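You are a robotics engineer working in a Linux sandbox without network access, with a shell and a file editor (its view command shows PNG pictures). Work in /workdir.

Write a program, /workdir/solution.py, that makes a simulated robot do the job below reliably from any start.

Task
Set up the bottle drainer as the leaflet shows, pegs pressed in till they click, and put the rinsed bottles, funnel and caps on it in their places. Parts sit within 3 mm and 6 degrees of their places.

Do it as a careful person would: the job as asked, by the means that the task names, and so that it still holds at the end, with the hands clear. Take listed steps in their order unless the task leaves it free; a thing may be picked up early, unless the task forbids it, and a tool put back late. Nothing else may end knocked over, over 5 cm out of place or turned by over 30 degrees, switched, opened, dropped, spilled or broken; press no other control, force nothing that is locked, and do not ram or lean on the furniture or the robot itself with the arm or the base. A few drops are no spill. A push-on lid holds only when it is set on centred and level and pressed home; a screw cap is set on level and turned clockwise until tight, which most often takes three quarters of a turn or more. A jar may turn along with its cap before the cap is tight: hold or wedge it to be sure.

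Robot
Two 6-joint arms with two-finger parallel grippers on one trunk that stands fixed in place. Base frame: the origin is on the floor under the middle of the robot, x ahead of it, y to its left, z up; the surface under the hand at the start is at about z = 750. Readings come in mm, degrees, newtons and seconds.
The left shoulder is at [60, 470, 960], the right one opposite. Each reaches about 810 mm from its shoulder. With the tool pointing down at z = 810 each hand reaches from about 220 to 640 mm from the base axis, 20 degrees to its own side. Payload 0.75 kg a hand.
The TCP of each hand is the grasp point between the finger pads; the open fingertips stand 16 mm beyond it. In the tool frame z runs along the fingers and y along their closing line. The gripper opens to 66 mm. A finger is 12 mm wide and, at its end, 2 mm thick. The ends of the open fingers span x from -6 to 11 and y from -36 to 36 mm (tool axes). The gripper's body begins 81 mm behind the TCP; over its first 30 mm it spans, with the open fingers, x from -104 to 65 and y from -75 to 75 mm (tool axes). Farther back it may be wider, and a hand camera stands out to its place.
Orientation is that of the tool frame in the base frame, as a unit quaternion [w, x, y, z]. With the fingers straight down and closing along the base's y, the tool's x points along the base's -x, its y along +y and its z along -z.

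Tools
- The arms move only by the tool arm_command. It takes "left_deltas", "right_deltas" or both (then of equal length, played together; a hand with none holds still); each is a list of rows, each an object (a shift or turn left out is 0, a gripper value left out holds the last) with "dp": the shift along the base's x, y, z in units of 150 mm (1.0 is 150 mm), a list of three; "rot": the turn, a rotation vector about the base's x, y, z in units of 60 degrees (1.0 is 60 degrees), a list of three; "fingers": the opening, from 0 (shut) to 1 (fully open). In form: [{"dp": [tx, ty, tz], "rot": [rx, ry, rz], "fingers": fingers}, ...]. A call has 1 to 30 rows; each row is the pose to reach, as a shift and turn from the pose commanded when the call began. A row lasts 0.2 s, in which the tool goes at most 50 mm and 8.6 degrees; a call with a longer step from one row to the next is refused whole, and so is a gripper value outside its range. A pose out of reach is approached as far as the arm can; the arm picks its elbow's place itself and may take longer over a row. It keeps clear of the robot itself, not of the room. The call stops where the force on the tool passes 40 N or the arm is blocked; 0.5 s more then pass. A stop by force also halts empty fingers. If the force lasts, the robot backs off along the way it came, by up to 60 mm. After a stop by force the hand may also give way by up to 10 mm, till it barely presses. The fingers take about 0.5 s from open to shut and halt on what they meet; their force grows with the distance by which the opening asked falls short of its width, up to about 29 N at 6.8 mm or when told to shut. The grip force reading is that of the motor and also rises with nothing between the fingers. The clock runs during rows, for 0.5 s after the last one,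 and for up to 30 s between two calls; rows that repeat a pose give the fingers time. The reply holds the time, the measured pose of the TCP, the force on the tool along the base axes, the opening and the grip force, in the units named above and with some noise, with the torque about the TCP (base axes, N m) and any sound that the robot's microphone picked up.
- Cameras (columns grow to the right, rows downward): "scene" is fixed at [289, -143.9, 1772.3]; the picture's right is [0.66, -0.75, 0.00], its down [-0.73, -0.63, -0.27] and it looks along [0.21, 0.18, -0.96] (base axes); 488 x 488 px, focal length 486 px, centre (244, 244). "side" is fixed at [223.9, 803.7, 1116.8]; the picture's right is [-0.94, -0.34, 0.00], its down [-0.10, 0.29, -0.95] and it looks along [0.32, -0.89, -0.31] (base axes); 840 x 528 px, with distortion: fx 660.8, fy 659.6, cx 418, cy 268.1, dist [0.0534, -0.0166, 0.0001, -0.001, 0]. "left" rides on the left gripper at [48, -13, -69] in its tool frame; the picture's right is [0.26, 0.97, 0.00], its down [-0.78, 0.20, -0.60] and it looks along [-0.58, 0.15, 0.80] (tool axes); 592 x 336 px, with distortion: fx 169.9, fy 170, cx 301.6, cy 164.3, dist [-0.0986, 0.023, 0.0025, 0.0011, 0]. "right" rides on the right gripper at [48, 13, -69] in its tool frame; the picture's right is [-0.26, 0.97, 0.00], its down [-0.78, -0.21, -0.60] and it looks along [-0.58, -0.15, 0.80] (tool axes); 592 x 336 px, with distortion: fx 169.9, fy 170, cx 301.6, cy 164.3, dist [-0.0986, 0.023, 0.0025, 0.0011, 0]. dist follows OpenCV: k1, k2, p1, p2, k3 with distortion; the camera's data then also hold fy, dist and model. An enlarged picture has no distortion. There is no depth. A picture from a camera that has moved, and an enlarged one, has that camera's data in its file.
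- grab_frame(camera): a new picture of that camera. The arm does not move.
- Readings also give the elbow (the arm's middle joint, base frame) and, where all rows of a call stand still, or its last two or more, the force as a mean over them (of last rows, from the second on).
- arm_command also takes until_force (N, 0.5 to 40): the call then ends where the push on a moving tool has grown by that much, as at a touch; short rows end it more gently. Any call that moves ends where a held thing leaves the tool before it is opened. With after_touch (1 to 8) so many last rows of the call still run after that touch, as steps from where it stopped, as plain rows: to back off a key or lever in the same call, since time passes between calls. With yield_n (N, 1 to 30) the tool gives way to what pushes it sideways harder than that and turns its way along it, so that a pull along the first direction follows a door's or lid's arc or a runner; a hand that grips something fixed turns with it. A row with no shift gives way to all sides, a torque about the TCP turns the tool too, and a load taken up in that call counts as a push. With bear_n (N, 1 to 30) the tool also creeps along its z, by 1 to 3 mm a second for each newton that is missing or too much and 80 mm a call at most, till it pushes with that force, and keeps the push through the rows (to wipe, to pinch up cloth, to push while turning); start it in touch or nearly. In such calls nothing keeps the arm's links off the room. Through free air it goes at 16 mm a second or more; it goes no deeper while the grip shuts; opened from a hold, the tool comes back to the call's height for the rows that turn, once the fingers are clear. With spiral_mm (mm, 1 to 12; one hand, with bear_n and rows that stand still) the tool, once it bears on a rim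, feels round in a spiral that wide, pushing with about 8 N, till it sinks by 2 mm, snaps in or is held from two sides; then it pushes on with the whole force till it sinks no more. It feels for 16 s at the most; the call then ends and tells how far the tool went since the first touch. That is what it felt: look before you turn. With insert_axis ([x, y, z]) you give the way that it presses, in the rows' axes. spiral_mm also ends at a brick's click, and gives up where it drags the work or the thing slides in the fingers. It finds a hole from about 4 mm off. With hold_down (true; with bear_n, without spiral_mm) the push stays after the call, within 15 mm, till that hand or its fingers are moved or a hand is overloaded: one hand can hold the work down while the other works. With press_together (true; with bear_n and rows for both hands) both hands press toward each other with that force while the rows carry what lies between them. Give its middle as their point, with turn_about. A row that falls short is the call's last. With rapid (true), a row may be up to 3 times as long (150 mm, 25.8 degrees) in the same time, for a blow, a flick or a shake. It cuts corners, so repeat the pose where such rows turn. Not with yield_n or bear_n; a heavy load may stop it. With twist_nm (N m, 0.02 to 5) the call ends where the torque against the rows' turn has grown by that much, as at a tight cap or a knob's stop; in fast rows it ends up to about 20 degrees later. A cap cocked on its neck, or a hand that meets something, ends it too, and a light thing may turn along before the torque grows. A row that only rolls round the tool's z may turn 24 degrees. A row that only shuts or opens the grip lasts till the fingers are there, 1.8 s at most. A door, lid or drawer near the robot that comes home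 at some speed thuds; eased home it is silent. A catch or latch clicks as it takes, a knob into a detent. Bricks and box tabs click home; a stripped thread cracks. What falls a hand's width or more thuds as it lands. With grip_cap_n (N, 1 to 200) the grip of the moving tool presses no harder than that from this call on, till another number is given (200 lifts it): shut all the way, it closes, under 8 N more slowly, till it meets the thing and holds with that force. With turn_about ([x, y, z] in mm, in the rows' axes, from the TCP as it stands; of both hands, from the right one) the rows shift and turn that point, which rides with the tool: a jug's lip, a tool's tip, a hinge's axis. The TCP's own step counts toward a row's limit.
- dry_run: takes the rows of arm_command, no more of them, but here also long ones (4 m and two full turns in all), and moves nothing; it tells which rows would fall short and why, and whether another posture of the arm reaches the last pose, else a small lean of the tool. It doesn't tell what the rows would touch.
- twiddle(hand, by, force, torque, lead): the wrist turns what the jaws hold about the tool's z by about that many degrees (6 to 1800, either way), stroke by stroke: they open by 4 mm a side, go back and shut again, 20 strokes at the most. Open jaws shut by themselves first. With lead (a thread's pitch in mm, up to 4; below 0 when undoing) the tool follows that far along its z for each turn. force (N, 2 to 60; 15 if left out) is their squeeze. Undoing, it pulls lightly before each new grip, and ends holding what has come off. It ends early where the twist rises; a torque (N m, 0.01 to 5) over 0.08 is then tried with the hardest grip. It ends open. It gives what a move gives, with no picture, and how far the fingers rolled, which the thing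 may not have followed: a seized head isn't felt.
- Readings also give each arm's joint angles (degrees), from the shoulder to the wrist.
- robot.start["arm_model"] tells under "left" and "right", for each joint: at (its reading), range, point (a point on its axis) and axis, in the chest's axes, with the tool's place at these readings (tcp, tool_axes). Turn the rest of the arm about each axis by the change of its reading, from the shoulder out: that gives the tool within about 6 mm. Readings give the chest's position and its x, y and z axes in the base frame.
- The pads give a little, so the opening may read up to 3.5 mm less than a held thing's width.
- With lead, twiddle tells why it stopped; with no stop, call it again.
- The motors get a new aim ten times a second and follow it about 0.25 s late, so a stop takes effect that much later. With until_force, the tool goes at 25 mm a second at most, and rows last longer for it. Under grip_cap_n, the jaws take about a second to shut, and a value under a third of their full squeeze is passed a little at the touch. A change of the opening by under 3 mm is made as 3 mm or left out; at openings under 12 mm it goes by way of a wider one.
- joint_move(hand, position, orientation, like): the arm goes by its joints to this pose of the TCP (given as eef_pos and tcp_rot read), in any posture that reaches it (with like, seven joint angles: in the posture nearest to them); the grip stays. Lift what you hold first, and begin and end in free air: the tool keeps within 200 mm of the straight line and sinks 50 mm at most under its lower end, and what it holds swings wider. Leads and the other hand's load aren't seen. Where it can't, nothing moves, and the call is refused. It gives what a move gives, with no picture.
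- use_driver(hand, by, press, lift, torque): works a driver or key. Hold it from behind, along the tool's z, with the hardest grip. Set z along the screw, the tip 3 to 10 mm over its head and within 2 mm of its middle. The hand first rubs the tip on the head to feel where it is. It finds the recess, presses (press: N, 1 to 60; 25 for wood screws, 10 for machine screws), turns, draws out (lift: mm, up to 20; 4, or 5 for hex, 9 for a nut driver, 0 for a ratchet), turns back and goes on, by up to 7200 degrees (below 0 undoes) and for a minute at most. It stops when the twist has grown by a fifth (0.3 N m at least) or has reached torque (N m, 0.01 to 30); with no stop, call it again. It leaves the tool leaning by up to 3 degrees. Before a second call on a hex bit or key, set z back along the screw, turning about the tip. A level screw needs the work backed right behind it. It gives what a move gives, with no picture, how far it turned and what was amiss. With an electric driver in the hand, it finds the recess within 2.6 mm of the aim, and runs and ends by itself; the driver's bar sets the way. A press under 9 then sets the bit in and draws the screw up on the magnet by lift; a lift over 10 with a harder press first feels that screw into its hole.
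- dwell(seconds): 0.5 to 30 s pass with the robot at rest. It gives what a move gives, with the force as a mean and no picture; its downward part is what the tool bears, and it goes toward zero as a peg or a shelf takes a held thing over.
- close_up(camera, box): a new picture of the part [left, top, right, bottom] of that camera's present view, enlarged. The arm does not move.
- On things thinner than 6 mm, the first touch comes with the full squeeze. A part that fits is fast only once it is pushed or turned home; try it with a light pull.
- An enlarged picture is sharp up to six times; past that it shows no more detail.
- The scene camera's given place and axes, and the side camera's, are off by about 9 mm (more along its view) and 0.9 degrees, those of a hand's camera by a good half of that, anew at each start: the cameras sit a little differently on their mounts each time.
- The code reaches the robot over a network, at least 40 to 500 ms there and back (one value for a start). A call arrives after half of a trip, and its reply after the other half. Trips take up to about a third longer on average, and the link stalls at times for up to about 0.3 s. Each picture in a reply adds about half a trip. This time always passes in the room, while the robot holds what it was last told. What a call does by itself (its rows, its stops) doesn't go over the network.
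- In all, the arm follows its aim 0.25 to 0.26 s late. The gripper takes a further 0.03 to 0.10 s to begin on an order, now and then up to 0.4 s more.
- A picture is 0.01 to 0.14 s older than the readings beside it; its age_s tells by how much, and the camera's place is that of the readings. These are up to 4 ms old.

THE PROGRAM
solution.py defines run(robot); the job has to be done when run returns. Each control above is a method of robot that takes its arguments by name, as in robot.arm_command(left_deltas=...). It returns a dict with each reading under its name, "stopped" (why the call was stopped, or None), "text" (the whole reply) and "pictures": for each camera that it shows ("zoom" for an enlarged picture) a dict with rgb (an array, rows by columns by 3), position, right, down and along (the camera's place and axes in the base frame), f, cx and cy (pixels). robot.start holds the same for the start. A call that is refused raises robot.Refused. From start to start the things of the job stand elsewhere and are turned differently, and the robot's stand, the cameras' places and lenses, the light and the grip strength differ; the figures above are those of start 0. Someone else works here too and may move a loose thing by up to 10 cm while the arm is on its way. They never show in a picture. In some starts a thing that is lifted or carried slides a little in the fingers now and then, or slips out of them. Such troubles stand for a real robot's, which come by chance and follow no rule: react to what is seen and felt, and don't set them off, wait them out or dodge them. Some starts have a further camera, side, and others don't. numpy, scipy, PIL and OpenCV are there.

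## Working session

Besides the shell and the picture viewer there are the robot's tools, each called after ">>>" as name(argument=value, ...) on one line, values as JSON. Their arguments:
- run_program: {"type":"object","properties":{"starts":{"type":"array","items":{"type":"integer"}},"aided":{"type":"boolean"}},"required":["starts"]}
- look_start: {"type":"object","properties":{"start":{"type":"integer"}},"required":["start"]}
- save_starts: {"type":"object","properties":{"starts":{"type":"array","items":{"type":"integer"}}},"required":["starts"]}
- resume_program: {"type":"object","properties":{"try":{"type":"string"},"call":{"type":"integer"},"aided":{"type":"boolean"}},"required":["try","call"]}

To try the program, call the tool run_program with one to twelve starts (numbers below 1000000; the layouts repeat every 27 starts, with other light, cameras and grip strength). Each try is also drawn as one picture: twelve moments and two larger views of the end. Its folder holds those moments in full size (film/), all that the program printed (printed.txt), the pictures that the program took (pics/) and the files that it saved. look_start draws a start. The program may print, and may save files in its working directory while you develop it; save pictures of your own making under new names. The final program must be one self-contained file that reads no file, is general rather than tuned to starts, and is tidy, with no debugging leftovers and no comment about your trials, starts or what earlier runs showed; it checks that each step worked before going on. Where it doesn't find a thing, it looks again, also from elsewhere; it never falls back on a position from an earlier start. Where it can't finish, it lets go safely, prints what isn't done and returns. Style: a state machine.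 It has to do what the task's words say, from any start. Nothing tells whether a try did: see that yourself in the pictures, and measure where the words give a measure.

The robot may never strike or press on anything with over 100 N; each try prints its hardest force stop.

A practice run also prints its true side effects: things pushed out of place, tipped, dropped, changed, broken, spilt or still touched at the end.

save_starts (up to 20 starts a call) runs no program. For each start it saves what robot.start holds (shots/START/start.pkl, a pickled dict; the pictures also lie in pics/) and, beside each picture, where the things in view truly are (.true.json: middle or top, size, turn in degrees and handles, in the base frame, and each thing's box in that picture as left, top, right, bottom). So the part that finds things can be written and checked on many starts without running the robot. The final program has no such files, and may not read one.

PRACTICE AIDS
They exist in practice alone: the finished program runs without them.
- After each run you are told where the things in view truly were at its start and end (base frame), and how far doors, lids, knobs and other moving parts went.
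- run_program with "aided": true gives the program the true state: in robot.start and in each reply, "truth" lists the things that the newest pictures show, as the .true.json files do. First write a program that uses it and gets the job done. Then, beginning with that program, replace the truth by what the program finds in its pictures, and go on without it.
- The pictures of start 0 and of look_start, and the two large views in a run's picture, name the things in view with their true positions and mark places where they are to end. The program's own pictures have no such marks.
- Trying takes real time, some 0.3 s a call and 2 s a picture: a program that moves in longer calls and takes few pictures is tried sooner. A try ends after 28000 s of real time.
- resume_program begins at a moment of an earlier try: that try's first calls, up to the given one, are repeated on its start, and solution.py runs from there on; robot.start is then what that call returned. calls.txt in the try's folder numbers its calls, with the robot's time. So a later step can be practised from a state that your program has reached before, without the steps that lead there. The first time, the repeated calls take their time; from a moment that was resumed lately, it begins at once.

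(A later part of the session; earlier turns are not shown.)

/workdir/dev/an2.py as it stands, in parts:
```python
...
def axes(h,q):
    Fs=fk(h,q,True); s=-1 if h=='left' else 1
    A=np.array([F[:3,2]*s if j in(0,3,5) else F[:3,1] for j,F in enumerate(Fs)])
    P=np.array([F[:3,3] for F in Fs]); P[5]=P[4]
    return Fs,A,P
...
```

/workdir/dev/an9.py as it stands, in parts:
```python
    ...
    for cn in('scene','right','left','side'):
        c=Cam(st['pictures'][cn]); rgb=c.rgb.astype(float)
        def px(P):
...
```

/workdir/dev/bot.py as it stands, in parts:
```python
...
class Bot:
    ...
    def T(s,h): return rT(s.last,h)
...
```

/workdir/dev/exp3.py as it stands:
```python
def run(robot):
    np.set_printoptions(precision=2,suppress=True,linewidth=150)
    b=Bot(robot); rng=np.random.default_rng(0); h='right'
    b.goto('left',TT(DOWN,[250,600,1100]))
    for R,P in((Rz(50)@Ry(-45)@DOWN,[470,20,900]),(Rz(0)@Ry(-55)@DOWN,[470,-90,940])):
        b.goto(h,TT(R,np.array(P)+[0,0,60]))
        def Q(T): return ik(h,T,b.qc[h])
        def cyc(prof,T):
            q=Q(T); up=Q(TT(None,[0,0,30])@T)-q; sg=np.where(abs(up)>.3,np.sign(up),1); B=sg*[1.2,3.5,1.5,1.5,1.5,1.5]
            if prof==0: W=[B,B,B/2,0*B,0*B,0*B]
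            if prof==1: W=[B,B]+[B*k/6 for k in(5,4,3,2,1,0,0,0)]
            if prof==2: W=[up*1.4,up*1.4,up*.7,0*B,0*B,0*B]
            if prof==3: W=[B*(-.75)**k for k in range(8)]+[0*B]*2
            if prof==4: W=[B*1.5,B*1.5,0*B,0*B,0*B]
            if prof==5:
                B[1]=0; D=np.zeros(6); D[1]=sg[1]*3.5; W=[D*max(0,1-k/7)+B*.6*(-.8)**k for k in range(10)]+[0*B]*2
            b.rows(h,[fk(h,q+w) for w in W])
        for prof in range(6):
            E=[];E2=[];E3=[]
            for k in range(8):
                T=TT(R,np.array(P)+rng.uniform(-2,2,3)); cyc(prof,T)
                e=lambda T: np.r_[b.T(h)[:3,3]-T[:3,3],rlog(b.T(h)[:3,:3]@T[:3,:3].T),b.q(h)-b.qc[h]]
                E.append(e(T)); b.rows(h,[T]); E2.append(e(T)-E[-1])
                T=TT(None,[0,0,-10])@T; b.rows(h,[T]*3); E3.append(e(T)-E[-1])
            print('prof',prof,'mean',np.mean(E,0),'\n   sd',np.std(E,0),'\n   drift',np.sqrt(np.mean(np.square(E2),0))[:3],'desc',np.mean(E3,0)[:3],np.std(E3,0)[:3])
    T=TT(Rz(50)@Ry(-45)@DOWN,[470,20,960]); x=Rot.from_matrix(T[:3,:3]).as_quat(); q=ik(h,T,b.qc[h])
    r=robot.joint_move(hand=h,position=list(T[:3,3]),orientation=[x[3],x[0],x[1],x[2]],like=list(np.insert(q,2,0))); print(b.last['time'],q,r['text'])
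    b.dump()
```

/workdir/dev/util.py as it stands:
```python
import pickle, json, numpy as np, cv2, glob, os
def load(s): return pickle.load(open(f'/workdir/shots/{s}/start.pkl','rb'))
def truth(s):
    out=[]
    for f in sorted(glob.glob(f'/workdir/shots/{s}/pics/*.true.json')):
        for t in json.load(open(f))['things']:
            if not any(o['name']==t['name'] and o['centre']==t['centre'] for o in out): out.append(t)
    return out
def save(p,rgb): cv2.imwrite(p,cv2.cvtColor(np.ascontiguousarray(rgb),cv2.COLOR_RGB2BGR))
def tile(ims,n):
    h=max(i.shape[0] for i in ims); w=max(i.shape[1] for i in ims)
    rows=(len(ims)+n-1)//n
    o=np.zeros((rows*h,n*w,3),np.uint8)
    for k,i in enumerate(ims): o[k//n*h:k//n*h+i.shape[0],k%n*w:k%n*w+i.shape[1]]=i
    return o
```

```bash
mkdir -p /workdir/src; cd /workdir/src; cat > a_geometry.py <<'E'
"""Sets up the bottle drainer and loads it with the bottles, the funnel and the caps.

Lengths are in mm and angles in degrees. Poses are 4x4 matrices, or stacks of them.
"""
import cv2
import numpy as np
from scipy.optimize import least_squares
from scipy.spatial.transform import Rotation

X, Y, Z = 0, 1, 2


class Trouble(Exception):
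    """A step did not work."""


# ---------------------------------------------------------------- geometry

def shift(*offset):
    offset = np.asarray(offset[0] if len(offset) == 1 else offset, float)
    pose = np.zeros(offset.shape[:-1] + (4, 4)) + np.eye(4)
    pose[..., :3, 3] = offset
    return pose


def spin(axis, degrees):
    angle, i, j = np.radians(degrees), (axis + 1) % 3, (axis + 2) % 3
    pose = np.zeros(np.shape(angle) + (4, 4)) + np.eye(4)
    pose[..., i, i] = pose[..., j, j] = np.cos(angle)
    pose[..., j, i], pose[..., i, j] = np.sin(angle), -np.sin(angle)
    return pose


def twist(vector):
    """The pose for a shift and a rotation vector."""
    vector = np.array(vector, float)
    pose = shift(vector[..., :3])
    pose[..., :3, :3] = Rotation.from_rotvec(vector[..., 3:], degrees=True).as_matrix()
    return pose


def untwist(pose):
    turn = Rotation.from_matrix(pose[..., :3, :3]).as_rotvec(degrees=True)
    return np.concatenate([pose[..., :3, 3], turn], -1)


def inv(pose):
    return np.linalg.inv(pose)


def at(pose):
    return pose[..., :3, 3]


def carry(pose, points):
    return np.asarray(points, float) @ np.swapaxes(pose[..., :3, :3], -1, -2) + at(pose)[..., None, :]


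def norm(vectors):
    return np.linalg.norm(vectors, axis=-1)


def change(first, second):
    """Shift and turn from one pose to another, along the world's axes."""
    step = untwist(second @ inv(first))
    step[..., :3] = at(second) - at(first)
    return step


def moved(pose, step):
    step = np.asarray(step, float)
    return shift(at(pose)) @ twist(step) @ shift(-at(pose)) @ pose


def between(first, second, count):
    return moved(first, np.linspace(0, 1, count + 1)[1:, None] * change(first, second))


def yaw(pose):
    return np.degrees(np.arctan2(pose[1, 0], pose[0, 0]))


def level(pose, height):
    return shift(pose[0, 3], pose[1, 3], height) @ spin(Z, yaw(pose))


def aimed(heading, tilt, roll=0.0):
    """A tool attitude: fingers tilted from straight down toward a heading."""
    return spin(Z, heading) @ spin(Y, 180.0 - np.asarray(tilt)) @ spin(Z, roll)


def ramp(value, low, high):
    return np.clip((value - low) / (high - low), 0, 1)


def grid(*axes):
    return np.stack(np.meshgrid(*axes, indexing='ij'), -1).reshape(-1, len(axes)).astype(float)


E
cat > b_shapes.py <<'E'
# ---------------------------------------------------------------- the things

TABLE, DECK, TRAY = 750.0, 770.5, 754.0
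HUES = {'teal': (181, 16), 'green': (112, 22), 'orange': (22, 6.5), 'pink': (344, 13),
        'purple': (271, 20), 'yellow': (47, 8), 'red': (4, 10), 'blue': (220, 14)}


def likeness(rgb, colour):
    """How well white-balanced pixels match a colour, from 0 to 1."""
    hue, strength, value = np.moveaxis(cv2.cvtColor(rgb, cv2.COLOR_RGB2HSV), -1, 0)
    if colour == 'white':
        return ramp(strength, .34, .22) * ramp(value, .42, .56)
    if colour == 'grey':
        return ramp(strength, .3, .18) * ramp(value, .2, .3) * ramp(value, .82, .68)
    if colour == 'black':
        return ramp(strength, .42, .3) * ramp(value, .55, .42)
    middle, width = HUES[colour]
    off = np.abs((hue - middle + 180) % 360 - 180)
    return ramp(off, 1.3 * width, .7 * width) * ramp(strength, .14, .26) * ramp(value, .1, .18)


class Solid:
    """A box whose upright edges are rounded, as an obstacle."""

    def __init__(self, pose, half, radius=0.0):
        self.pose, self.half, self.radius = pose, np.array(half, float), radius

    def placed(self, pose):
        return Solid(pose @ self.pose, self.half, self.radius)

    def distance(self, points):
        over = np.abs((points - at(self.pose)) @ self.pose[:3, :3]) - self.half
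        x, y, z = over[..., X] + self.radius, over[..., Y] + self.radius, over[..., Z]
        side = np.hypot(np.maximum(x, 0), np.maximum(y, 0)) + np.minimum(np.maximum(x, y), 0) - self.radius
        return np.hypot(np.maximum(side, 0), np.maximum(z, 0)) + np.minimum(np.maximum(side, z), 0)


def block(xs, ys, zs):
    limits = np.array([xs, ys, zs], float)
    return Solid(shift(limits.mean(1)), (limits[:, 1] - limits[:, 0]) / 2)


class Piece:
    """A convex body, given by cross-sections (height, half depth, half width, squareness)."""

    def __init__(self, sections, y=0.0):
        angle = np.radians(np.arange(0, 360, 7.5))
        circle = np.c_[np.cos(angle), np.sin(angle)]
        rings = [np.c_[circle / np.linalg.norm(circle, power, axis=1)[:, None] * [a, b] + [0, y], z + 0 * angle]
                 for z, a, b, power in sections]
        self.corners = np.concatenate(rings)
        self.solids, self.balls = [], []
        for low, high in zip(sections, sections[1:]):
            cuts = np.linspace(low, high, 2 + int(abs(high[2] - low[2]) // 7))
            for (z0, a0, b0, _), (z1, a1, b1, power) in zip(cuts, cuts[1:]):
                a, b = max(a0, a1), max(b0, b1)
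                self.solids.append(Solid(shift(0, y, (z0 + z1) / 2), (a, b, (z1 - z0) / 2), a * min(1, 2.2 / power)))
        heights, depths, widths = np.array(sections, float).T[:3]
        for z in np.linspace(heights[0], heights[-1], 2 + int(np.ptp(heights) // 7)):
            a, b = np.interp(z, heights, depths), np.interp(z, heights, widths)
            size = min(a, 4.0)
            count = 1 if b < 6 else int(b // 2) + 4
            turn = np.arange(count) * 2 * np.pi / count
            size = a if count == 1 else size
            height = np.clip(z, heights[0] + size, max(heights[-1] - size, heights[0] + size))
            self.balls += [((a - size) * np.cos(t), y + (b - size) * np.sin(t), height, size) for t in turn]


class Slab:
    """A box as a convex body."""

    def __init__(self, half_x, half_y, low, high):
        xs, ys = np.linspace(-half_x, half_x, 9), np.linspace(-half_y, half_y, 13)
        self.corners = np.r_[grid(xs, ys[[0, -1]], [low, high]), grid(xs[[0, -1]], ys, [low, high])]
        self.solids = [block((-half_x, half_x), (-half_y, half_y), (low, high))]
        self.balls = grid([5 - half_x, half_x - 5], np.linspace(5 - half_y, half_y - 5, 21), [low + 5], [5])


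def turned(*profile, y=0.0):
    return Piece([(z, radius, radius, 2) for z, radius in profile], y)


class Shape:
    """A thing's form. Its z points up when it is in its place; turns are those that leave it the same."""

    def __init__(self, kind, pieces, turns, width=0.0, marks=None):
        self.kind, self.pieces, self.width, self.marks = kind, pieces, width, marks
        self.turns = spin(Z, np.arange(turns) * 360.0 / turns)
        self.round = turns > 2
        self.solids = [solid for piece in pieces for solid in piece.solids]
        self.balls = np.concatenate([piece.balls for piece in pieces])
        self.corners = np.concatenate([piece.corners for piece in pieces])
        self.top = self.corners[:, Z].max()
        self.middle = (self.corners.min(0) + self.corners.max(0)) / 2


def peg(length):
    return Shape('peg', [turned((-12, 3.2), (-11, 4), (0, 4)), turned((0, 8), (2, 8), (6, 5)),
                         turned((5, 5), (length - 4, 5), (length, 3))], 24, 10)


def bottle(length, depth, width, neck):
    a, b = depth / 2, width / 2
    body = Piece([(neck, 12.5, 12.5, 2), (neck + 4, a - 1.5, b - 5, 2.3), (neck + 12, a, b, 2.6),
                  (length - 4, a, b, 2.6), (length, a - 3, b - 3, 2.6)])
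    return Shape('bottle', [turned((0, 12.5), (neck + 1, 12.5)), body], 2, width)


def deck_marks():
    """Edges of the print on the deck: points, and directions from white to dark."""
    angle = np.arange(16) * np.pi / 8
    out = np.c_[np.cos(angle), np.sin(angle), 0 * angle]
    marks = [(hole + radius * out, way * out) for hole in HOLES for radius, way in ((10.2, -1), (8, 1), (4.4, -1))]
    for y in np.outer([1, -1], [27.8, 41, 54.2]).ravel():
        for way in (1, -1):
            marks.append((grid(np.linspace(-32, 80, 10), [y - 2 * way], [0]), np.tile([0, way, 0], (10, 1))))
    return [np.concatenate(column) for column in zip(*marks)]


HOLES = grid([58, -8], [82, 0, -82], [0])
STUDS = [92.0, 46.0, 0.0, -46.0, -92.0]
TROUGH_X, TROUGH_DEPTH, RAIL_HEIGHT = -70.0, 10.0, 14.0
DRAINER = Shape('drainer', [Slab(98, 128, TABLE - DECK, 4.5)], 1, marks=deck_marks())
LONG_PEG, SHORT_PEG = peg(132), peg(98)
BIG_BOTTLE, SMALL_BOTTLE = bottle(121, 34, 48, 16), bottle(85, 31, 40, 14)
FUNNEL = Shape('funnel', [turned((0, 26.5), (2, 28.5), (5, 28.5), (38, 9)), turned((37, 9), (66, 9))], 24, 18)
CAP = Shape('cap', [turned((0, 15), (17, 15), (18, 14))], 24, 30)
RAIL = Shape('rail', [Slab(17, 110, 0, RAIL_HEIGHT)] + [turned((13, 7), (26, 7), (29, 5), y=y) for y in STUDS], 2, 14)
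HOLDER = Shape('holder', [Slab(13, 118, -16, 0)], 2)


E
cat > c_vision.py <<'E'
# ---------------------------------------------------------------- seeing

def camera_pose(picture):
    pose = shift(picture['position'])
    pose[:3, :3] = Rotation.from_matrix(np.transpose([picture[k] for k in ('right', 'down', 'along')])).as_matrix()
    return pose


def lens(picture):
    return np.array([[picture['f'], 0, picture['cx'] - .5],
                     [0, picture.get('fy', picture['f']), picture['cy'] - .5], [0, 0, 1]])


class View:
    """A white-balanced picture without distortion, and where it was taken from."""

    def __init__(self, picture, pose, white):
        self.lens, self.pose, rgb = lens(picture), pose, picture['rgb']
        if 'dist' in picture:
            rgb = cv2.undistort(rgb, self.lens, np.array(picture['dist'], float))
        self.raw = rgb
        self.rgb = (rgb / np.asarray(white)).astype(np.float32)
        self.size = np.array(rgb.shape[1::-1])
        self.hidden = np.zeros(rgb.shape[:2], np.uint8)

    def project(self, points):
        """Pixels and depths of points in the world."""
        local = (points - at(self.pose)) @ self.pose[:3, :3]
        depth = np.maximum(local[..., Z], 1e-3)
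        return (local @ self.lens.T)[..., :2] / depth[..., None], depth

    def back(self, pixels, height):
        """Where the rays through some pixels meet a level plane."""
        rays = np.c_[pixels, np.ones(len(pixels))] @ (self.pose[:3, :3] @ inv(self.lens)).T
        return at(self.pose) + rays * ((height - self.pose[2, 3]) / rays[:, Z])[:, None]

    def sample(self, pixels, image=None):
        pixels = np.clip(pixels, -1e4, 1e4).astype(np.float32)
        return cv2.remap(self.rgb if image is None else image, pixels[..., 0], pixels[..., 1], cv2.INTER_LINEAR)

    def paint(self, mask, corners):
        pixels, depth = self.project(corners)
        if (depth > 12).sum() > 2:
            hull = cv2.convexHull(np.round(pixels[depth > 12] * 16).astype(np.int32))
            cv2.fillConvexPoly(mask, hull, 1, shift=4)

    def silhouette(self, shape, pose):
        mask = np.zeros_like(self.hidden)
        for piece in shape.pieces:
            self.paint(mask, carry(pose, piece.corners))
        return mask

    def hide_balls(self, balls):
        pixels, depth = self.project(balls[:, :3])
        for pixel, far, radius in zip(pixels, depth, balls[:, 3]):
            if far > 2 * radius + 12 and np.abs(pixel).max() < 1e4:
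                cv2.circle(self.hidden, (int(pixel[0]), int(pixel[1])), int(self.lens[0, 0] * radius / far) + 1, 1, -1)

    def shows(self, pixels, depth):
        inside = (pixels > 4).all(-1) & (pixels < self.size - 5).all(-1) & (depth > 20)
        column, row = np.clip(pixels, 0, self.size - 1).astype(int).T
        return inside & (self.hidden[row, column] == 0)


def outline(view, shape, pose, with_marks):
    """Points on a thing's visible contour (in its own frame) and their outward normals in the picture."""
    points, ahead, hulls = [], [], []
    for piece in shape.pieces:
        pixels, depth = view.project(carry(pose, piece.corners))
        pixels, corners = pixels[depth > 12].astype(np.float32), piece.corners[depth > 12]
        if len(corners) < 3:
            continue
        order = cv2.convexHull(pixels, clockwise=False, returnPoints=False)[:, 0]
        loop = corners[np.r_[order, order[0]]]
        length = np.r_[0, np.cumsum(norm(np.diff(loop, axis=0)))]
        along = np.arange(.5, length[-1] - .5, max(1.5, length[-1] / 160))
        points.append(np.transpose([np.interp(along, length, c) for c in loop.T]))
        ahead.append(np.transpose([np.interp(along + .5, length, c) - np.interp(along - .5, length, c)
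                                   for c in loop.T]))
    if not points:
        return np.zeros((0, 3)), np.zeros((0, 2))
    points, ahead = np.concatenate(points), np.concatenate(ahead)
    contour = len(points)
    if with_marks and shape.marks is not None:
        points, ahead = np.r_[points, shape.marks[0]], np.r_[ahead, np.cross(shape.marks[1], [0, 0, 1])]
    pixels, depth = view.project(carry(pose, points))
    tangent = view.project(carry(pose, points + .3 * ahead))[0] - pixels
    normals = tangent[:, ::-1] * [1, -1] / np.maximum(norm(tangent), 1e-9)[:, None]
    covered = view.sample((pixels + 2 * normals)[None], view.silhouette(shape, pose))[0] > 0
    covered[contour:] = False
    keep = view.shows(pixels, depth) & ~covered
    return points[keep], normals[keep]


def find_edges(view, pixels, normals, reach, colour):
    """Looks along each normal for the edge of a colour: offsets in pixels, and how sure each is."""
    steps = np.arange(-24, 25)
    step = np.maximum(reach / 19, .3)
    rgb = view.sample(pixels[:, None] + (step[:, None] * steps)[..., None] * normals[:, None])
    alike = cv2.blur(likeness(rgb, colour), (5, 1))
    smooth = cv2.GaussianBlur(rgb, (5, 1), 1.1)
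    middle = np.arange(5, 44)
    inner, outer = smooth[:, middle - 2], smooth[:, middle + 2]
    contrast = norm(inner - outer) / (.3 + norm(inner + outer) / 2)
    peak = np.zeros(contrast.shape, bool)
    peak[:, 1:-1] = (contrast[:, 1:-1] >= contrast[:, :-2]) & (contrast[:, 1:-1] > contrast[:, 2:])
    if colour == 'white':
        peak &= inner.min(-1) > outer.min(-1) - .12
    offsets = step[:, None] * steps[middle]
    score = peak * contrast / (contrast + .08) * alike[:, middle - 4] * (1 - .55 * alike[:, middle + 4])
    best = np.clip((score * np.exp(-.7 * (offsets / np.maximum(reach, 1.5)[:, None]) ** 2)).argmax(1), 1, 37)
    rows = np.arange(len(best))
    before, top, after = (contrast[rows, best + k] for k in (-1, 0, 1))
    fine = np.clip((before - after) / (2 * (before - 2 * top + after) - 1e-9), -.5, .5)
    return offsets[rows, best] + fine * step, score[rows, best]


class Fit:
    """Moves a thing's model till its contour lies on the edges in some views.

    spread tells how far the guess may be off along and about the axes of the frame `about`;
    support is the share of the visible contour that was found.
    """

    def __init__(self, views, shape, colour, guess, spread, about=None, reach=6.0):
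        about = shift(carry(guess, [shape.middle])[0]) if about is None else about
        self.pose, self.step, self.spread = guess, np.zeros(6), np.array(spread, float)
        self.place = lambda step: about @ twist(step) @ inv(about) @ guess
        reaches = [reach]
        while reaches[-1] > 1.3:
            reaches.append(reaches[-1] * .6)
        for reach in [reach] + reaches + reaches[-1:]:
            edges = [self.edges(view, shape, colour, reach) for view in views]
            self.improve([edge for edge in edges if edge])
        self.seen = sum(len(edge[1]) for edge in edges if edge)
        self.support = self.found / max(self.seen, 1)

    def edges(self, view, shape, colour, reach):
        points, normals = outline(view, shape, self.pose, reach < 3)
        if not len(points):
            return None
        pixels, depth = view.project(carry(self.pose, points))
        reach = reach * view.lens[0, 0] / depth
        offsets, sure = find_edges(view, pixels, normals, reach, colour)
        return view, points, normals, pixels + offsets[:, None] * normals, sure, np.maximum(reach / 3, .5)

    def improve(self, edges):
        self.found, self.information = 0, np.zeros((6, 6))
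        if not edges:
            return
        sure, scale = (np.concatenate([edge[k] for edge in edges]) for k in (4, 5))
        for _ in range(4):
            poses = self.place(self.step + np.r_[np.zeros((1, 6)), .01 * np.eye(6)])
            misses = np.concatenate([((view.project(carry(poses, points))[0] - found) * normals).sum(-1)
                                     for view, points, normals, found, _, _ in edges], -1)
            slope = (misses[1:] - misses[0]) / .01
            weight = ramp(sure, .1, .5) / (1 + (misses[0] / scale) ** 2) / (scale + .5) ** 2
            self.information = (slope * weight) @ slope.T
            pull = (slope * weight) @ misses[0] + self.step / self.spread ** 2
            self.step = self.step - np.linalg.solve(self.information + np.diag(self.spread ** -2.), pull)
        self.pose = self.place(self.step)
        self.found = int(((sure > .15) & (np.abs(misses[0]) < 1.5 * scale + .3)).sum())


def spot(view, shape, colour, attitudes, middle, half, count=1):
    """Template search on a level plane: the best resting poses of a thing within a rectangle."""
    pitch = max(1.0, shape.top / 60, np.ptp(shape.corners[:, Y]) / 90)
    margin = norm(shape.corners - shape.middle).max() * 1.2 + 10
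    found = []
    for attitude in attitudes:
        centre = carry(attitude, [shape.middle])[0]
        pose = shift(middle[X] - centre[X], middle[Y] - centre[Y], 0) @ attitude

        def plan(reach):
            xs, ys = (pitch * np.arange(-int(r / pitch), int(r / pitch) + 1) for r in reach)
            points = grid(middle[X] + xs, middle[Y] + ys, [centre[Z]])
            return view.project(points)[0].reshape(len(xs), len(ys), 2)
        inside = view.sample(plan([margin, margin]), view.silhouette(shape, pose).astype(np.float32))
        band = cv2.dilate(inside, np.ones((9, 9))) - inside
        template = inside / max(inside.sum(), 1) - .7 * band / max(band.sum(), 1)
        scores = cv2.matchTemplate(likeness(view.sample(plan(np.add(half, margin))), colour), template, cv2.TM_CCORR)
        for _ in range(count):
            cell = np.array(np.unravel_index(scores.argmax(), scores.shape))
            offset = (cell - (np.array(scores.shape) - 1) / 2) * pitch
            found.append((float(scores.max()), shift(*offset, 0) @ pose))
            cv2.circle(scores, (int(cell[1]), int(cell[0])), int(22 / pitch), -1, -1)
    return sorted(found, key=lambda hit: -hit[0])


def whiteness(view, deck):
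    """A camera's colour of white, from the deck."""
    points = carry(deck, grid(np.arange(-90, 90, 3), np.arange(-120, 120, 3), [0]))
    pixels, depth = view.project(points)
    rgb = view.sample(pixels[view.shows(pixels, depth)][None], view.raw)[0].astype(float)
    bright = np.percentile(rgb[:, 1], 70)
    plain = rgb[(rgb.max(1) < 250) & (rgb.min(1) > .65 * rgb.max(1)) & (rgb[:, 1] > .55 * bright)]
    return bright * (np.median(plain / plain[:, 1:2], 0) if len(plain) > 30 else np.array([1, 1, .9]))


E
cd ../dev; cat > lib.py <<'E'
import glob,pickle,time,sys,os,json
for f in sorted(glob.glob('/workdir/src/[a-z]_*.py')): exec(compile(open(f).read(),f,'exec'))
from util import load,truth,save,tile
np.set_printoptions(precision=2,suppress=True,linewidth=200)
def draw(view,items,scale=1,gamma=.7):
    im=(255*np.clip(view.rgb/1.1,0,1)**gamma).astype(np.uint8)
    im[view.hidden>0]=(im[view.hidden>0]*.7+[60,0,60]).astype(np.uint8)
    im=cv2.resize(im,None,fx=scale,fy=scale,interpolation=cv2.INTER_CUBIC)
    for shape,pose,col in items:
        P,n=outline(view,shape,pose,True)
        if not len(P): continue
        for u in (view.project(carry(pose,P))[0]+.5)*scale-.5: im[int(round(u[1])),int(round(u[0]))]=col
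    return im
E
cat > t1.py <<'E'
from lib import *
for run in('008_start13','008_start22'):
    O=pickle.load(open(run+'.pkl','rb')); E=[]; t=time.time()
    for o in [o for o in O if o['tag']=='rand'][::3]:
        v=View(o['pic'],camera_pose(o['pic']),[220,220,198]); D=o['F']
        hit=spot(v,DRAINER,'white',[shift(0,0,DECK)@spin(Z,yaw(D)+a) for a in(-5,0,5)],at(D),(50,50))[0]
        v=View(o['pic'],v.pose,whiteness(v,hit[1]))
        f=Fit([v],DRAINER,'white',hit[1],[20,20,20,5,5,5],reach=14)
        e=untwist(inv(v.pose@inv(o['fit']['T']))@f.pose); E.append(e)
        if np.abs(e).max()>2 or f.support<.5: print(o['cam'],'%.2f'%hit[0],e,'%.2f'%f.support,f.seen,o['fit']['n'],'%.2f'%o['fit']['rms'])
    print(np.median(E,0),np.median(np.abs(E-np.median(E,0)),0)*1.48,(time.time()-t)/len(E))
save('../v/a.png',draw(v,[(DRAINER,f.pose,(255,0,0))],3))
E
python t1.py
```

```text
right 0.90 [  5.91  24.42 -15.23   3.2    0.13   0.29] 0.48 565 39 0.09
right 0.81 [ 0.52 -1.1   3.52  0.13  0.1   0.09] 0.76 509 94 0.09
right 0.66 [11.13  1.15  3.59 -2.32  5.52 -1.94] 0.48 534 79 0.08
right 0.90 [ 1.07  7.37 -0.45 -1.36 -1.17 -0.9 ] 0.54 522 89 0.09
right 0.84 [ 7.94 -1.95  3.36 -0.84  2.89  0.41] 0.51 568 64 0.13
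right 0.73 [ 13.49 -31.11  -3.95  -0.51   1.94  -0.29] 0.35 537 69 0.10
right 0.82 [ 8.02 -0.26  4.63 -1.05  4.79 -0.52] 0.48 545 76 0.10
right 0.69 [27.73  9.1  -6.18 -0.58  4.16  2.13] 0.44 550 38 0.11
right 0.91 [-0.19  2.    2.85 -1.05 -0.46 -0.03] 0.69 564 70 0.09
right 0.92 [-1.56  9.95  1.35 -0.15 -2.03  0.13] 0.41 533 99 0.13
right 0.66 [-0.55  8.3   2.87 -2.81  0.61  0.32] 0.35 568 44 0.07
right 0.90 [ 2.71  0.13  0.06 -0.87  0.49 -0.31] 0.77 399 115 0.09
left 0.81 [ 8.36  0.44  0.06 -0.35  2.2   0.07] 0.67 568 94 0.19
left 0.89 [ 7.15 -0.09 -0.19  2.34  6.39  1.  ] 0.63 568 107 0.15
left 0.65 [ 8.68 -2.06  4.99  0.83  5.38  2.02] 0.49 568 63 0.17
left 0.84 [ 8.91 -0.18 -0.51  0.51  2.16  0.39] 0.64 568 109 0.13
left 0.84 [ 9.29  0.37 -1.78  1.05  2.57  0.69] 0.70 447 129 0.11
left 0.82 [12.03 -0.   -0.04  0.14  3.43  0.15] 0.58 568 97 0.13
left 0.71 [-11.87   0.1    0.49  -0.51  -0.64   0.28] 0.44 442 151 0.14
left 0.77 [-0.07 26.54  2.21 -0.4   0.48  0.01] 0.28 446 160 0.12
left 0.88 [ 3.46 -0.24  0.93  0.69  1.72  0.05] 0.68 539 130 0.13
left 0.79 [ 9.57 -1.4  -2.33 -1.12  2.43 -0.76] 0.69 554 100 0.13
left 0.75 [17.93  1.77 -4.86  2.12  3.4   3.08] 0.57 368 106 0.11
left 0.78 [ 2.27 -8.96 -3.36  1.08 -1.38  0.8 ] 0.54 531 115 0.13
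[ 4.68  0.03  0.64 -0.08  1.16  0.08] [7.05 1.66 2.79 1.13 2.41 0.41] 0.05215519666671753
right 0.77 [ 9.84 -0.77  2.41  0.31  3.9   0.25] 0.46 536 72 0.10
right 0.87 [ 0.59  6.47  1.29 -1.23 -0.99 -0.8 ] 0.50 531 71 0.11
right 0.93 [-72.15  -0.61   4.06  -0.28   5.79   0.39] 0.52 568 31 0.13
right 0.75 [ 8.77 -0.09  2.33  0.08  3.8   0.54] 0.43 532 71 0.09
right 0.88 [ 8.47  5.49  3.92 -0.92  0.08  0.21] 0.44 568 51 0.10
left 0.94 [ 6.39 -0.15  1.35  1.34  2.02  0.62] 0.66 493 79 0.06
left 0.86 [63.5   2.16  4.8   1.44  2.58  1.06] 0.46 465 54 0.10
left 0.88 [ -2.88 -20.83  16.11  -5.17   5.11  -4.94] 0.32 384 77 0.08
left 0.86 [10.53 -2.89 -3.62 -2.    1.52 -0.89] 0.59 545 57 0.07
left 0.81 [ 6.09 -9.73 -3.97  1.01 -0.08 -0.52] 0.47 517 43 0.08
left 0.79 [ 0.06 -3.18  2.57  1.61 -0.93  0.74] 0.51 531 73 0.09
left 0.93 [ 0.76  2.55 -1.47 -0.91 -2.05 -1.02] 0.62 438 99 0.09
[ 3.72 -0.38  2.17 -0.29  1.1   0.05] [7.   3.74 2.   1.16 3.04 0.84] 0.047627432005746026
```

```bash
cd /workdir/dev; cat > t2.py <<'E'
from lib import *
O=pickle.load(open('008_start13.pkl','rb')); ims=[]
for o in [o for o in O if o['tag']=='rand'][::3][16:20]:
    v=View(o['pic'],camera_pose(o['pic']),[220,220,198]); D=v.pose@inv(o['fit']['T'])
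    v=View(o['pic'],v.pose,whiteness(v,D))
    f=Fit([v],DRAINER,'white',D,[20,20,20,5,5,5],reach=14)
    u=v.project(at(D))[0].astype(int)*4
    im=draw(v,[(DRAINER,f.pose,(255,0,0)),(DRAINER,D,(0,0,255))],4); im=cv2.copyMakeBorder(im,500,500,500,500,0)
    ims.append(im[u[1]+250:u[1]+750,u[0]+100:u[0]+900])
save('../v/a.png',tile(ims,2))
E
python t2.py
```

```text
(no output)
```

View /workdir/v/a.png

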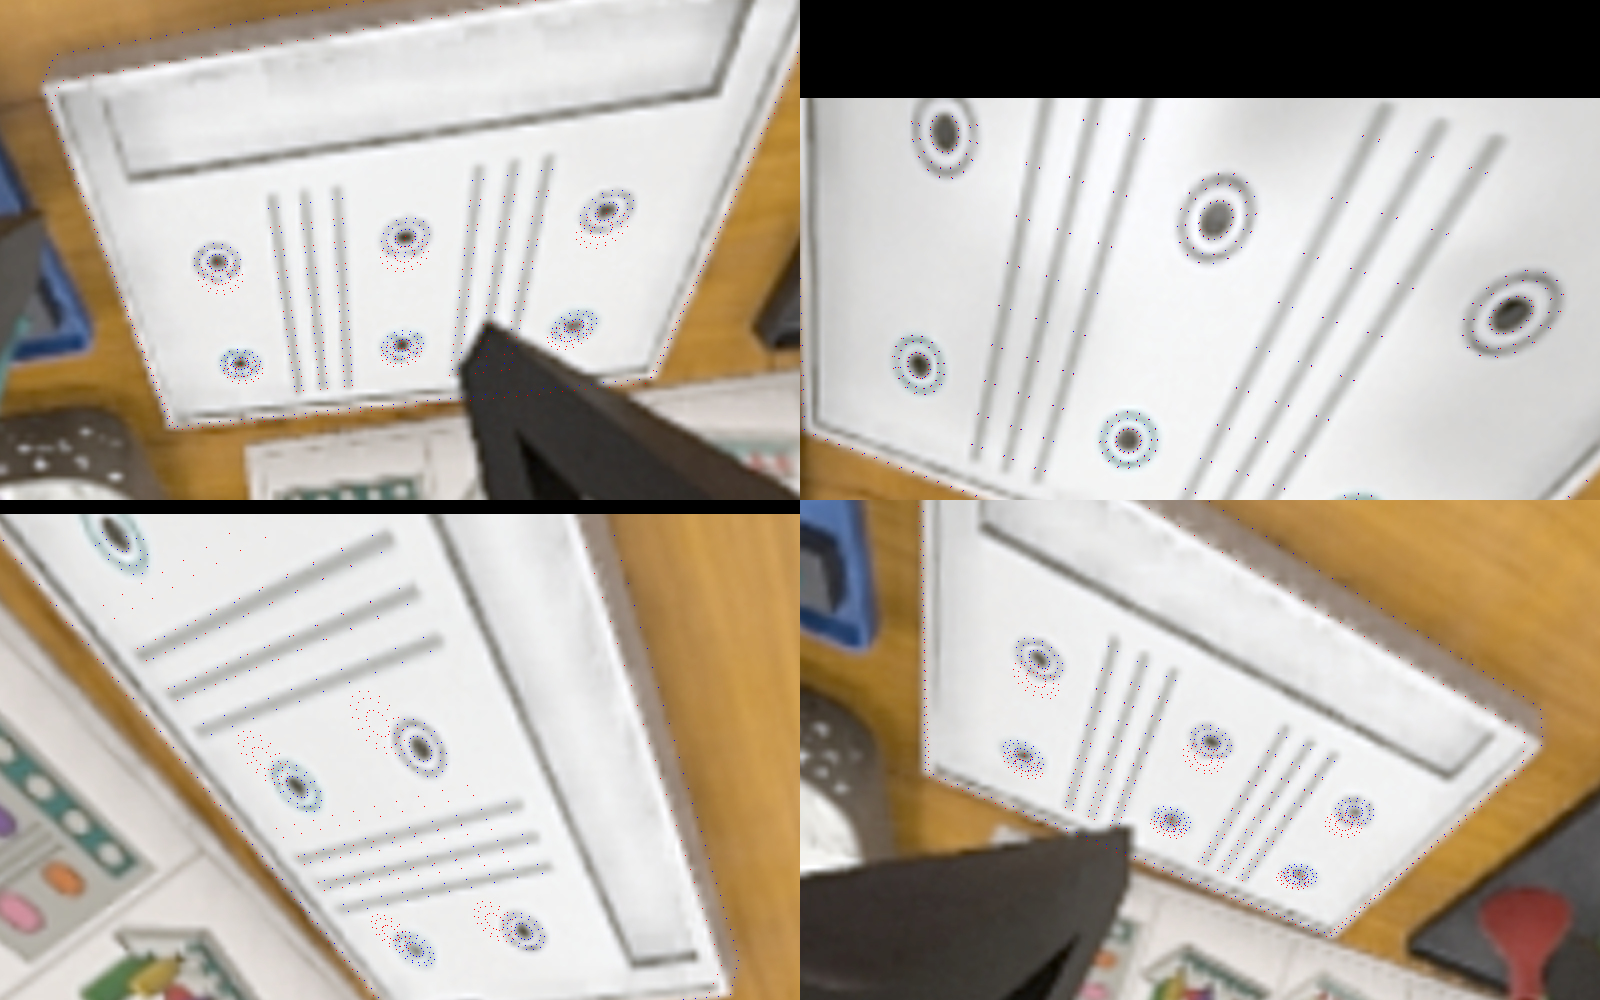

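```bash
cd /workdir/dev; sed -i 's/Slab(98, 128, TABLE - DECK, 4.5)/Slab(98, 128, 4.4, 4.5)/' ../src/b_shapes.py; python t1.py; cat > t3.py <<'E'
from lib import *
# rim geometry from registered views
O=pickle.load(open('008_start13.pkl','rb'))+pickle.load(open('008_start22.pkl','rb')); D=[]
for o in O:
    if o['tag']!='rand' or o['fit']['n']<100 or o['fit']['rms']>.15: continue
    v=View(o['pic'],o['fit']['T'],[220,220,198]); v=View(o['pic'],v.pose,whiteness(v,np.eye(4)))
    P,n=outline(v,DRAINER,np.eye(4),False); u,d=v.project(P); off,s=find_edges(v,u,n,2.5*v.lens[0,0]/d,'white'); m=s>.4
    D.append((v,P[m],n[m],(u+off[:,None]*n)[m]))
def f(x): return np.concatenate([((v.project(P*[x[0]/98,x[1]/128,0]+[x[3],x[4],x[2]])[0]-u)*n).sum(1) for v,P,n,u in D])
r=least_squares(f,[98,128,4.5,0,0],loss='cauchy',f_scale=.3); print(r.x,np.median(abs(f(r.x))))
E
python t3.py
```

```text
right 0.93 [  3.96  12.8  -11.45   4.79   0.25   0.33] 0.71 564 39 0.09
right 0.82 [ 0.52 -1.1   3.53  0.13  0.08  0.09] 0.75 509 94 0.09
right 0.69 [-2.6  -0.37  2.85 -0.62  0.3  -0.01] 0.78 534 79 0.08
right 0.93 [ 0.18 -2.04  2.73  0.29 -0.18 -0.16] 0.79 521 89 0.09
right 0.79 [-5.61 -2.4   7.18 -1.74 -0.25 -0.01] 0.76 568 64 0.13
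right 0.68 [ -4.67 -39.34   7.43  -0.33   0.28  -0.13] 0.31 535 69 0.10
right 0.82 [-2.25 -0.84  3.37 -0.61 -0.22  0.04] 0.81 544 76 0.10
right 0.62 [11.69 12.48 -0.71 -3.59  0.98  0.28] 0.46 557 38 0.11
right 0.93 [-1.46 -3.14  6.17 -0.11 -0.03  0.12] 0.80 563 70 0.09
right 0.76 [-0.1  -0.73  2.03  0.47 -0.41  0.04] 0.69 536 112 0.10
right 0.93 [ 0.04 -1.04  2.08  0.57  0.06  0.1 ] 0.73 535 99 0.13
right 0.67 [-0.33 -4.63  4.9  -0.28  0.16 -0.04] 0.52 568 44 0.07
left 0.77 [-2.25  1.81  3.86  0.29 -0.66  0.41] 0.81 568 94 0.19
left 0.91 [-1.28  0.3   2.25  0.35 -0.01 -0.05] 0.79 568 107 0.15
left 0.70 [-2.49 -0.26  3.14 -0.05 -0.06  0.11] 0.68 568 63 0.17
left 0.87 [-1.57  0.04  2.46 -0.03 -0.59 -0.05] 0.82 568 97 0.13
left 0.76 [-2.02  1.51  3.34 -0.14  0.14 -0.15] 0.82 555 100 0.13
left 0.71 [-0.84  1.65  2.17 -0.03 -0.31  0.13] 0.86 529 115 0.13
[-0.67 -0.13  2.13 -0.03 -0.24  0.04] [0.97 1.02 1.41 0.47 0.41 0.12] 0.04916122129985264
right 0.67 [-3.06 -0.95  3.76  0.55 -0.11  0.44] 0.67 536 72 0.10
right 0.88 [-0.09 -2.87  4.05  0.44 -0.11 -0.07] 0.68 529 71 0.11
right 0.92 [-86.23  -0.77   6.74   0.11   1.96   0.65] 0.76 568 31 0.13
right 0.79 [-1.17 -0.22  3.15 -1.12 -0.56 -0.18] 0.59 533 71 0.09
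right 0.86 [-2.22 -1.95  4.87 -0.51 -1.03 -0.17] 0.75 385 74 0.11
right 0.90 [ 8.48 -3.12  6.46  0.78  0.78  0.43] 0.67 568 51 0.10
left 0.95 [-1.55  0.03  3.74  0.53 -0.93  0.05] 0.77 481 79 0.06
left 0.90 [52.8   1.92  5.45  1.33 -1.68  0.84] 0.76 451 54 0.10
left 0.89 [ -9.58 -21.79  23.55  -4.55   4.18  -4.39] 0.33 376 77 0.08
left 0.89 [-1.    1.41  3.37 -0.68  0.   -0.15] 0.68 547 57 0.07
left 0.84 [ 4.3   2.03  2.32 -0.48  1.87 -1.54] 0.72 516 43 0.08
left 0.80 [-0.67  3.69  5.02  0.3  -0.11  0.15] 0.68 530 73 0.09
left 0.93 [-0.81  0.34  2.5   0.33 -0.35  0.15] 0.81 438 99 0.09
left 0.94 [-1.09  0.78  3.07 -0.32  0.23 -0.2 ] 0.78 436 94 0.07
[-1.04 -0.09  3.91  0.21 -0.11 -0.01] [1.57 2.49 1.53 0.82 0.95 0.27] 0.047795653343200684
[ 98.79 128.73   5.03   0.29   0.04] 0.2173518939095927
```

```bash
cd /workdir/dev; python - <<'E'
s=open('../src/c_vision.py').read()
s=s.replace("contrast = norm(inner - outer) / (.3 + norm(inner + outer) / 2)","contrast = norm(inner - outer)")
s=s.replace("contrast / (contrast + .08)","contrast / (contrast + .1)")
open('../src/c_vision.py','w').write(s)
E
python t1.py; python t3.py
```

```text
right 0.93 [  4.54  14.03 -12.76   4.74   0.36   0.37] 0.78 566 39 0.09
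right 0.82 [ 0.41 -0.57  2.13  0.23  0.11  0.11] 0.83 509 94 0.09
right 0.69 [-1.82 -0.1   2.17 -0.6   0.36  0.08] 0.80 534 79 0.08
right 0.79 [-4.54 -1.78  5.84 -1.61 -0.15  0.05] 0.77 568 64 0.13
right 0.68 [ -1.71 -40.17   3.65  -0.75  -0.29  -0.42] 0.31 534 69 0.10
right 0.82 [-1.15 -0.51  2.18 -0.46 -0.13  0.14] 0.83 544 76 0.10
right 0.62 [12.55 12.49 -1.67 -3.45  1.12  0.31] 0.54 557 38 0.11
right 0.93 [-0.89 -1.95  4.25 -0.01  0.08  0.13] 0.82 564 70 0.09
right 0.67 [-0.23 -3.35  3.75 -0.29  0.03 -0.05] 0.56 568 44 0.07
left 0.77 [-1.43  1.21  2.51  0.25 -0.59  0.39] 0.86 568 94 0.19
left 0.70 [-1.41 -0.14  2.05 -0.01  0.04  0.11] 0.69 568 63 0.17
[-0.22 -0.05  1.21 -0.01 -0.22  0.05] [0.55 0.42 1.11 0.48 0.37 0.12] 0.04496270418167114
right 0.67 [-1.61 -0.5   2.19  0.32 -0.13  0.24] 0.74 537 72 0.10
right 0.88 [ 0.01 -1.8   2.62  0.26 -0.24 -0.11] 0.78 529 71 0.11
right 0.92 [-85.15  -0.66   5.39   0.12   2.16   0.61] 0.80 568 31 0.13
right 0.79 [-0.31 -0.13  2.23 -1.09 -0.46 -0.18] 0.63 534 71 0.09
right 0.86 [-1.64 -1.29  3.15 -0.48 -1.16 -0.19] 0.81 385 74 0.11
right 0.90 [ 8.82 -2.14  4.35  0.34  0.63  0.38] 0.74 568 51 0.10
left 0.95 [-0.93  0.04  2.78  0.45 -0.89  0.03] 0.79 482 79 0.06
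left 0.90 [54.14  1.44  4.08  1.11 -1.65  0.72] 0.81 453 54 0.10
left 0.89 [ -9.98 -21.91  25.55  -5.86   5.26  -5.55] 0.36 375 77 0.08
left 0.84 [ 4.69  0.65  0.79 -0.41  1.87 -1.57] 0.80 516 43 0.08
left 0.80 [-0.55  2.67  3.71  0.29 -0.23  0.14] 0.73 530 73 0.09
[-0.48 -0.05  2.7   0.19 -0.18 -0.04] [1.3  1.01 1.42 0.6  0.75 0.25] 0.04965783868517194
[ 98.4  128.3    5.03   0.22   0.09] 0.18821057124177515
```

```bash
cd /workdir/dev; cat > t4.py <<'E'
from lib import *
ims=[]
for s in(0,15,19,22,16,6,10,18,2):
    st=load(s); tr=truth(s); p=st['pictures']['scene']; v=View(p,camera_pose(p),[210,210,190])
    d=[t for t in tr if t['name']=='bottle drainer'][0]; c=np.array(d['centre'],float)
    D=shift(c[0],c[1],DECK)@spin(Z,d['yaw']+90 if 'yaw' in d else d['turn']+90)
    f=Fit([v],DRAINER,'white',D,[15,15,.1,.01,.01,1],reach=14); off=at(f.pose)-at(D)
    xs=np.arange(300,-300,-1.6); ys=np.arange(480,-480,-1.6)
    G=grid(c[0]+xs,c[1]+ys,[760])+off
    im=v.sample(v.project(G)[0].reshape(len(xs),len(ys),2),v.raw).copy()
    for x in range(-200,300,100): im[int((300-x)/1.6),::4]=(255,255,0)
    for y in range(-400,500,100): im[::4,int((480-y)/1.6)]=(255,255,0)
    cv2.putText(im,f'{s} {c[:2]} {yaw(D):.0f}',(5,20),0,.6,(0,255,255),2); ims.append(im)
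save('../v/a.png',tile(ims,3)); print(d)
E
python t4.py
```

```text
{'name': 'bottle drainer', 'centre': [395.0, 50.0, 762.0], 'size': [256.0, 196.0, 25.0], 'yaw': -90.0, 'tilt': 0, 'foot_top_z': [750.0, 775.0], 'box': [-339, -324, 219, 113]}
```

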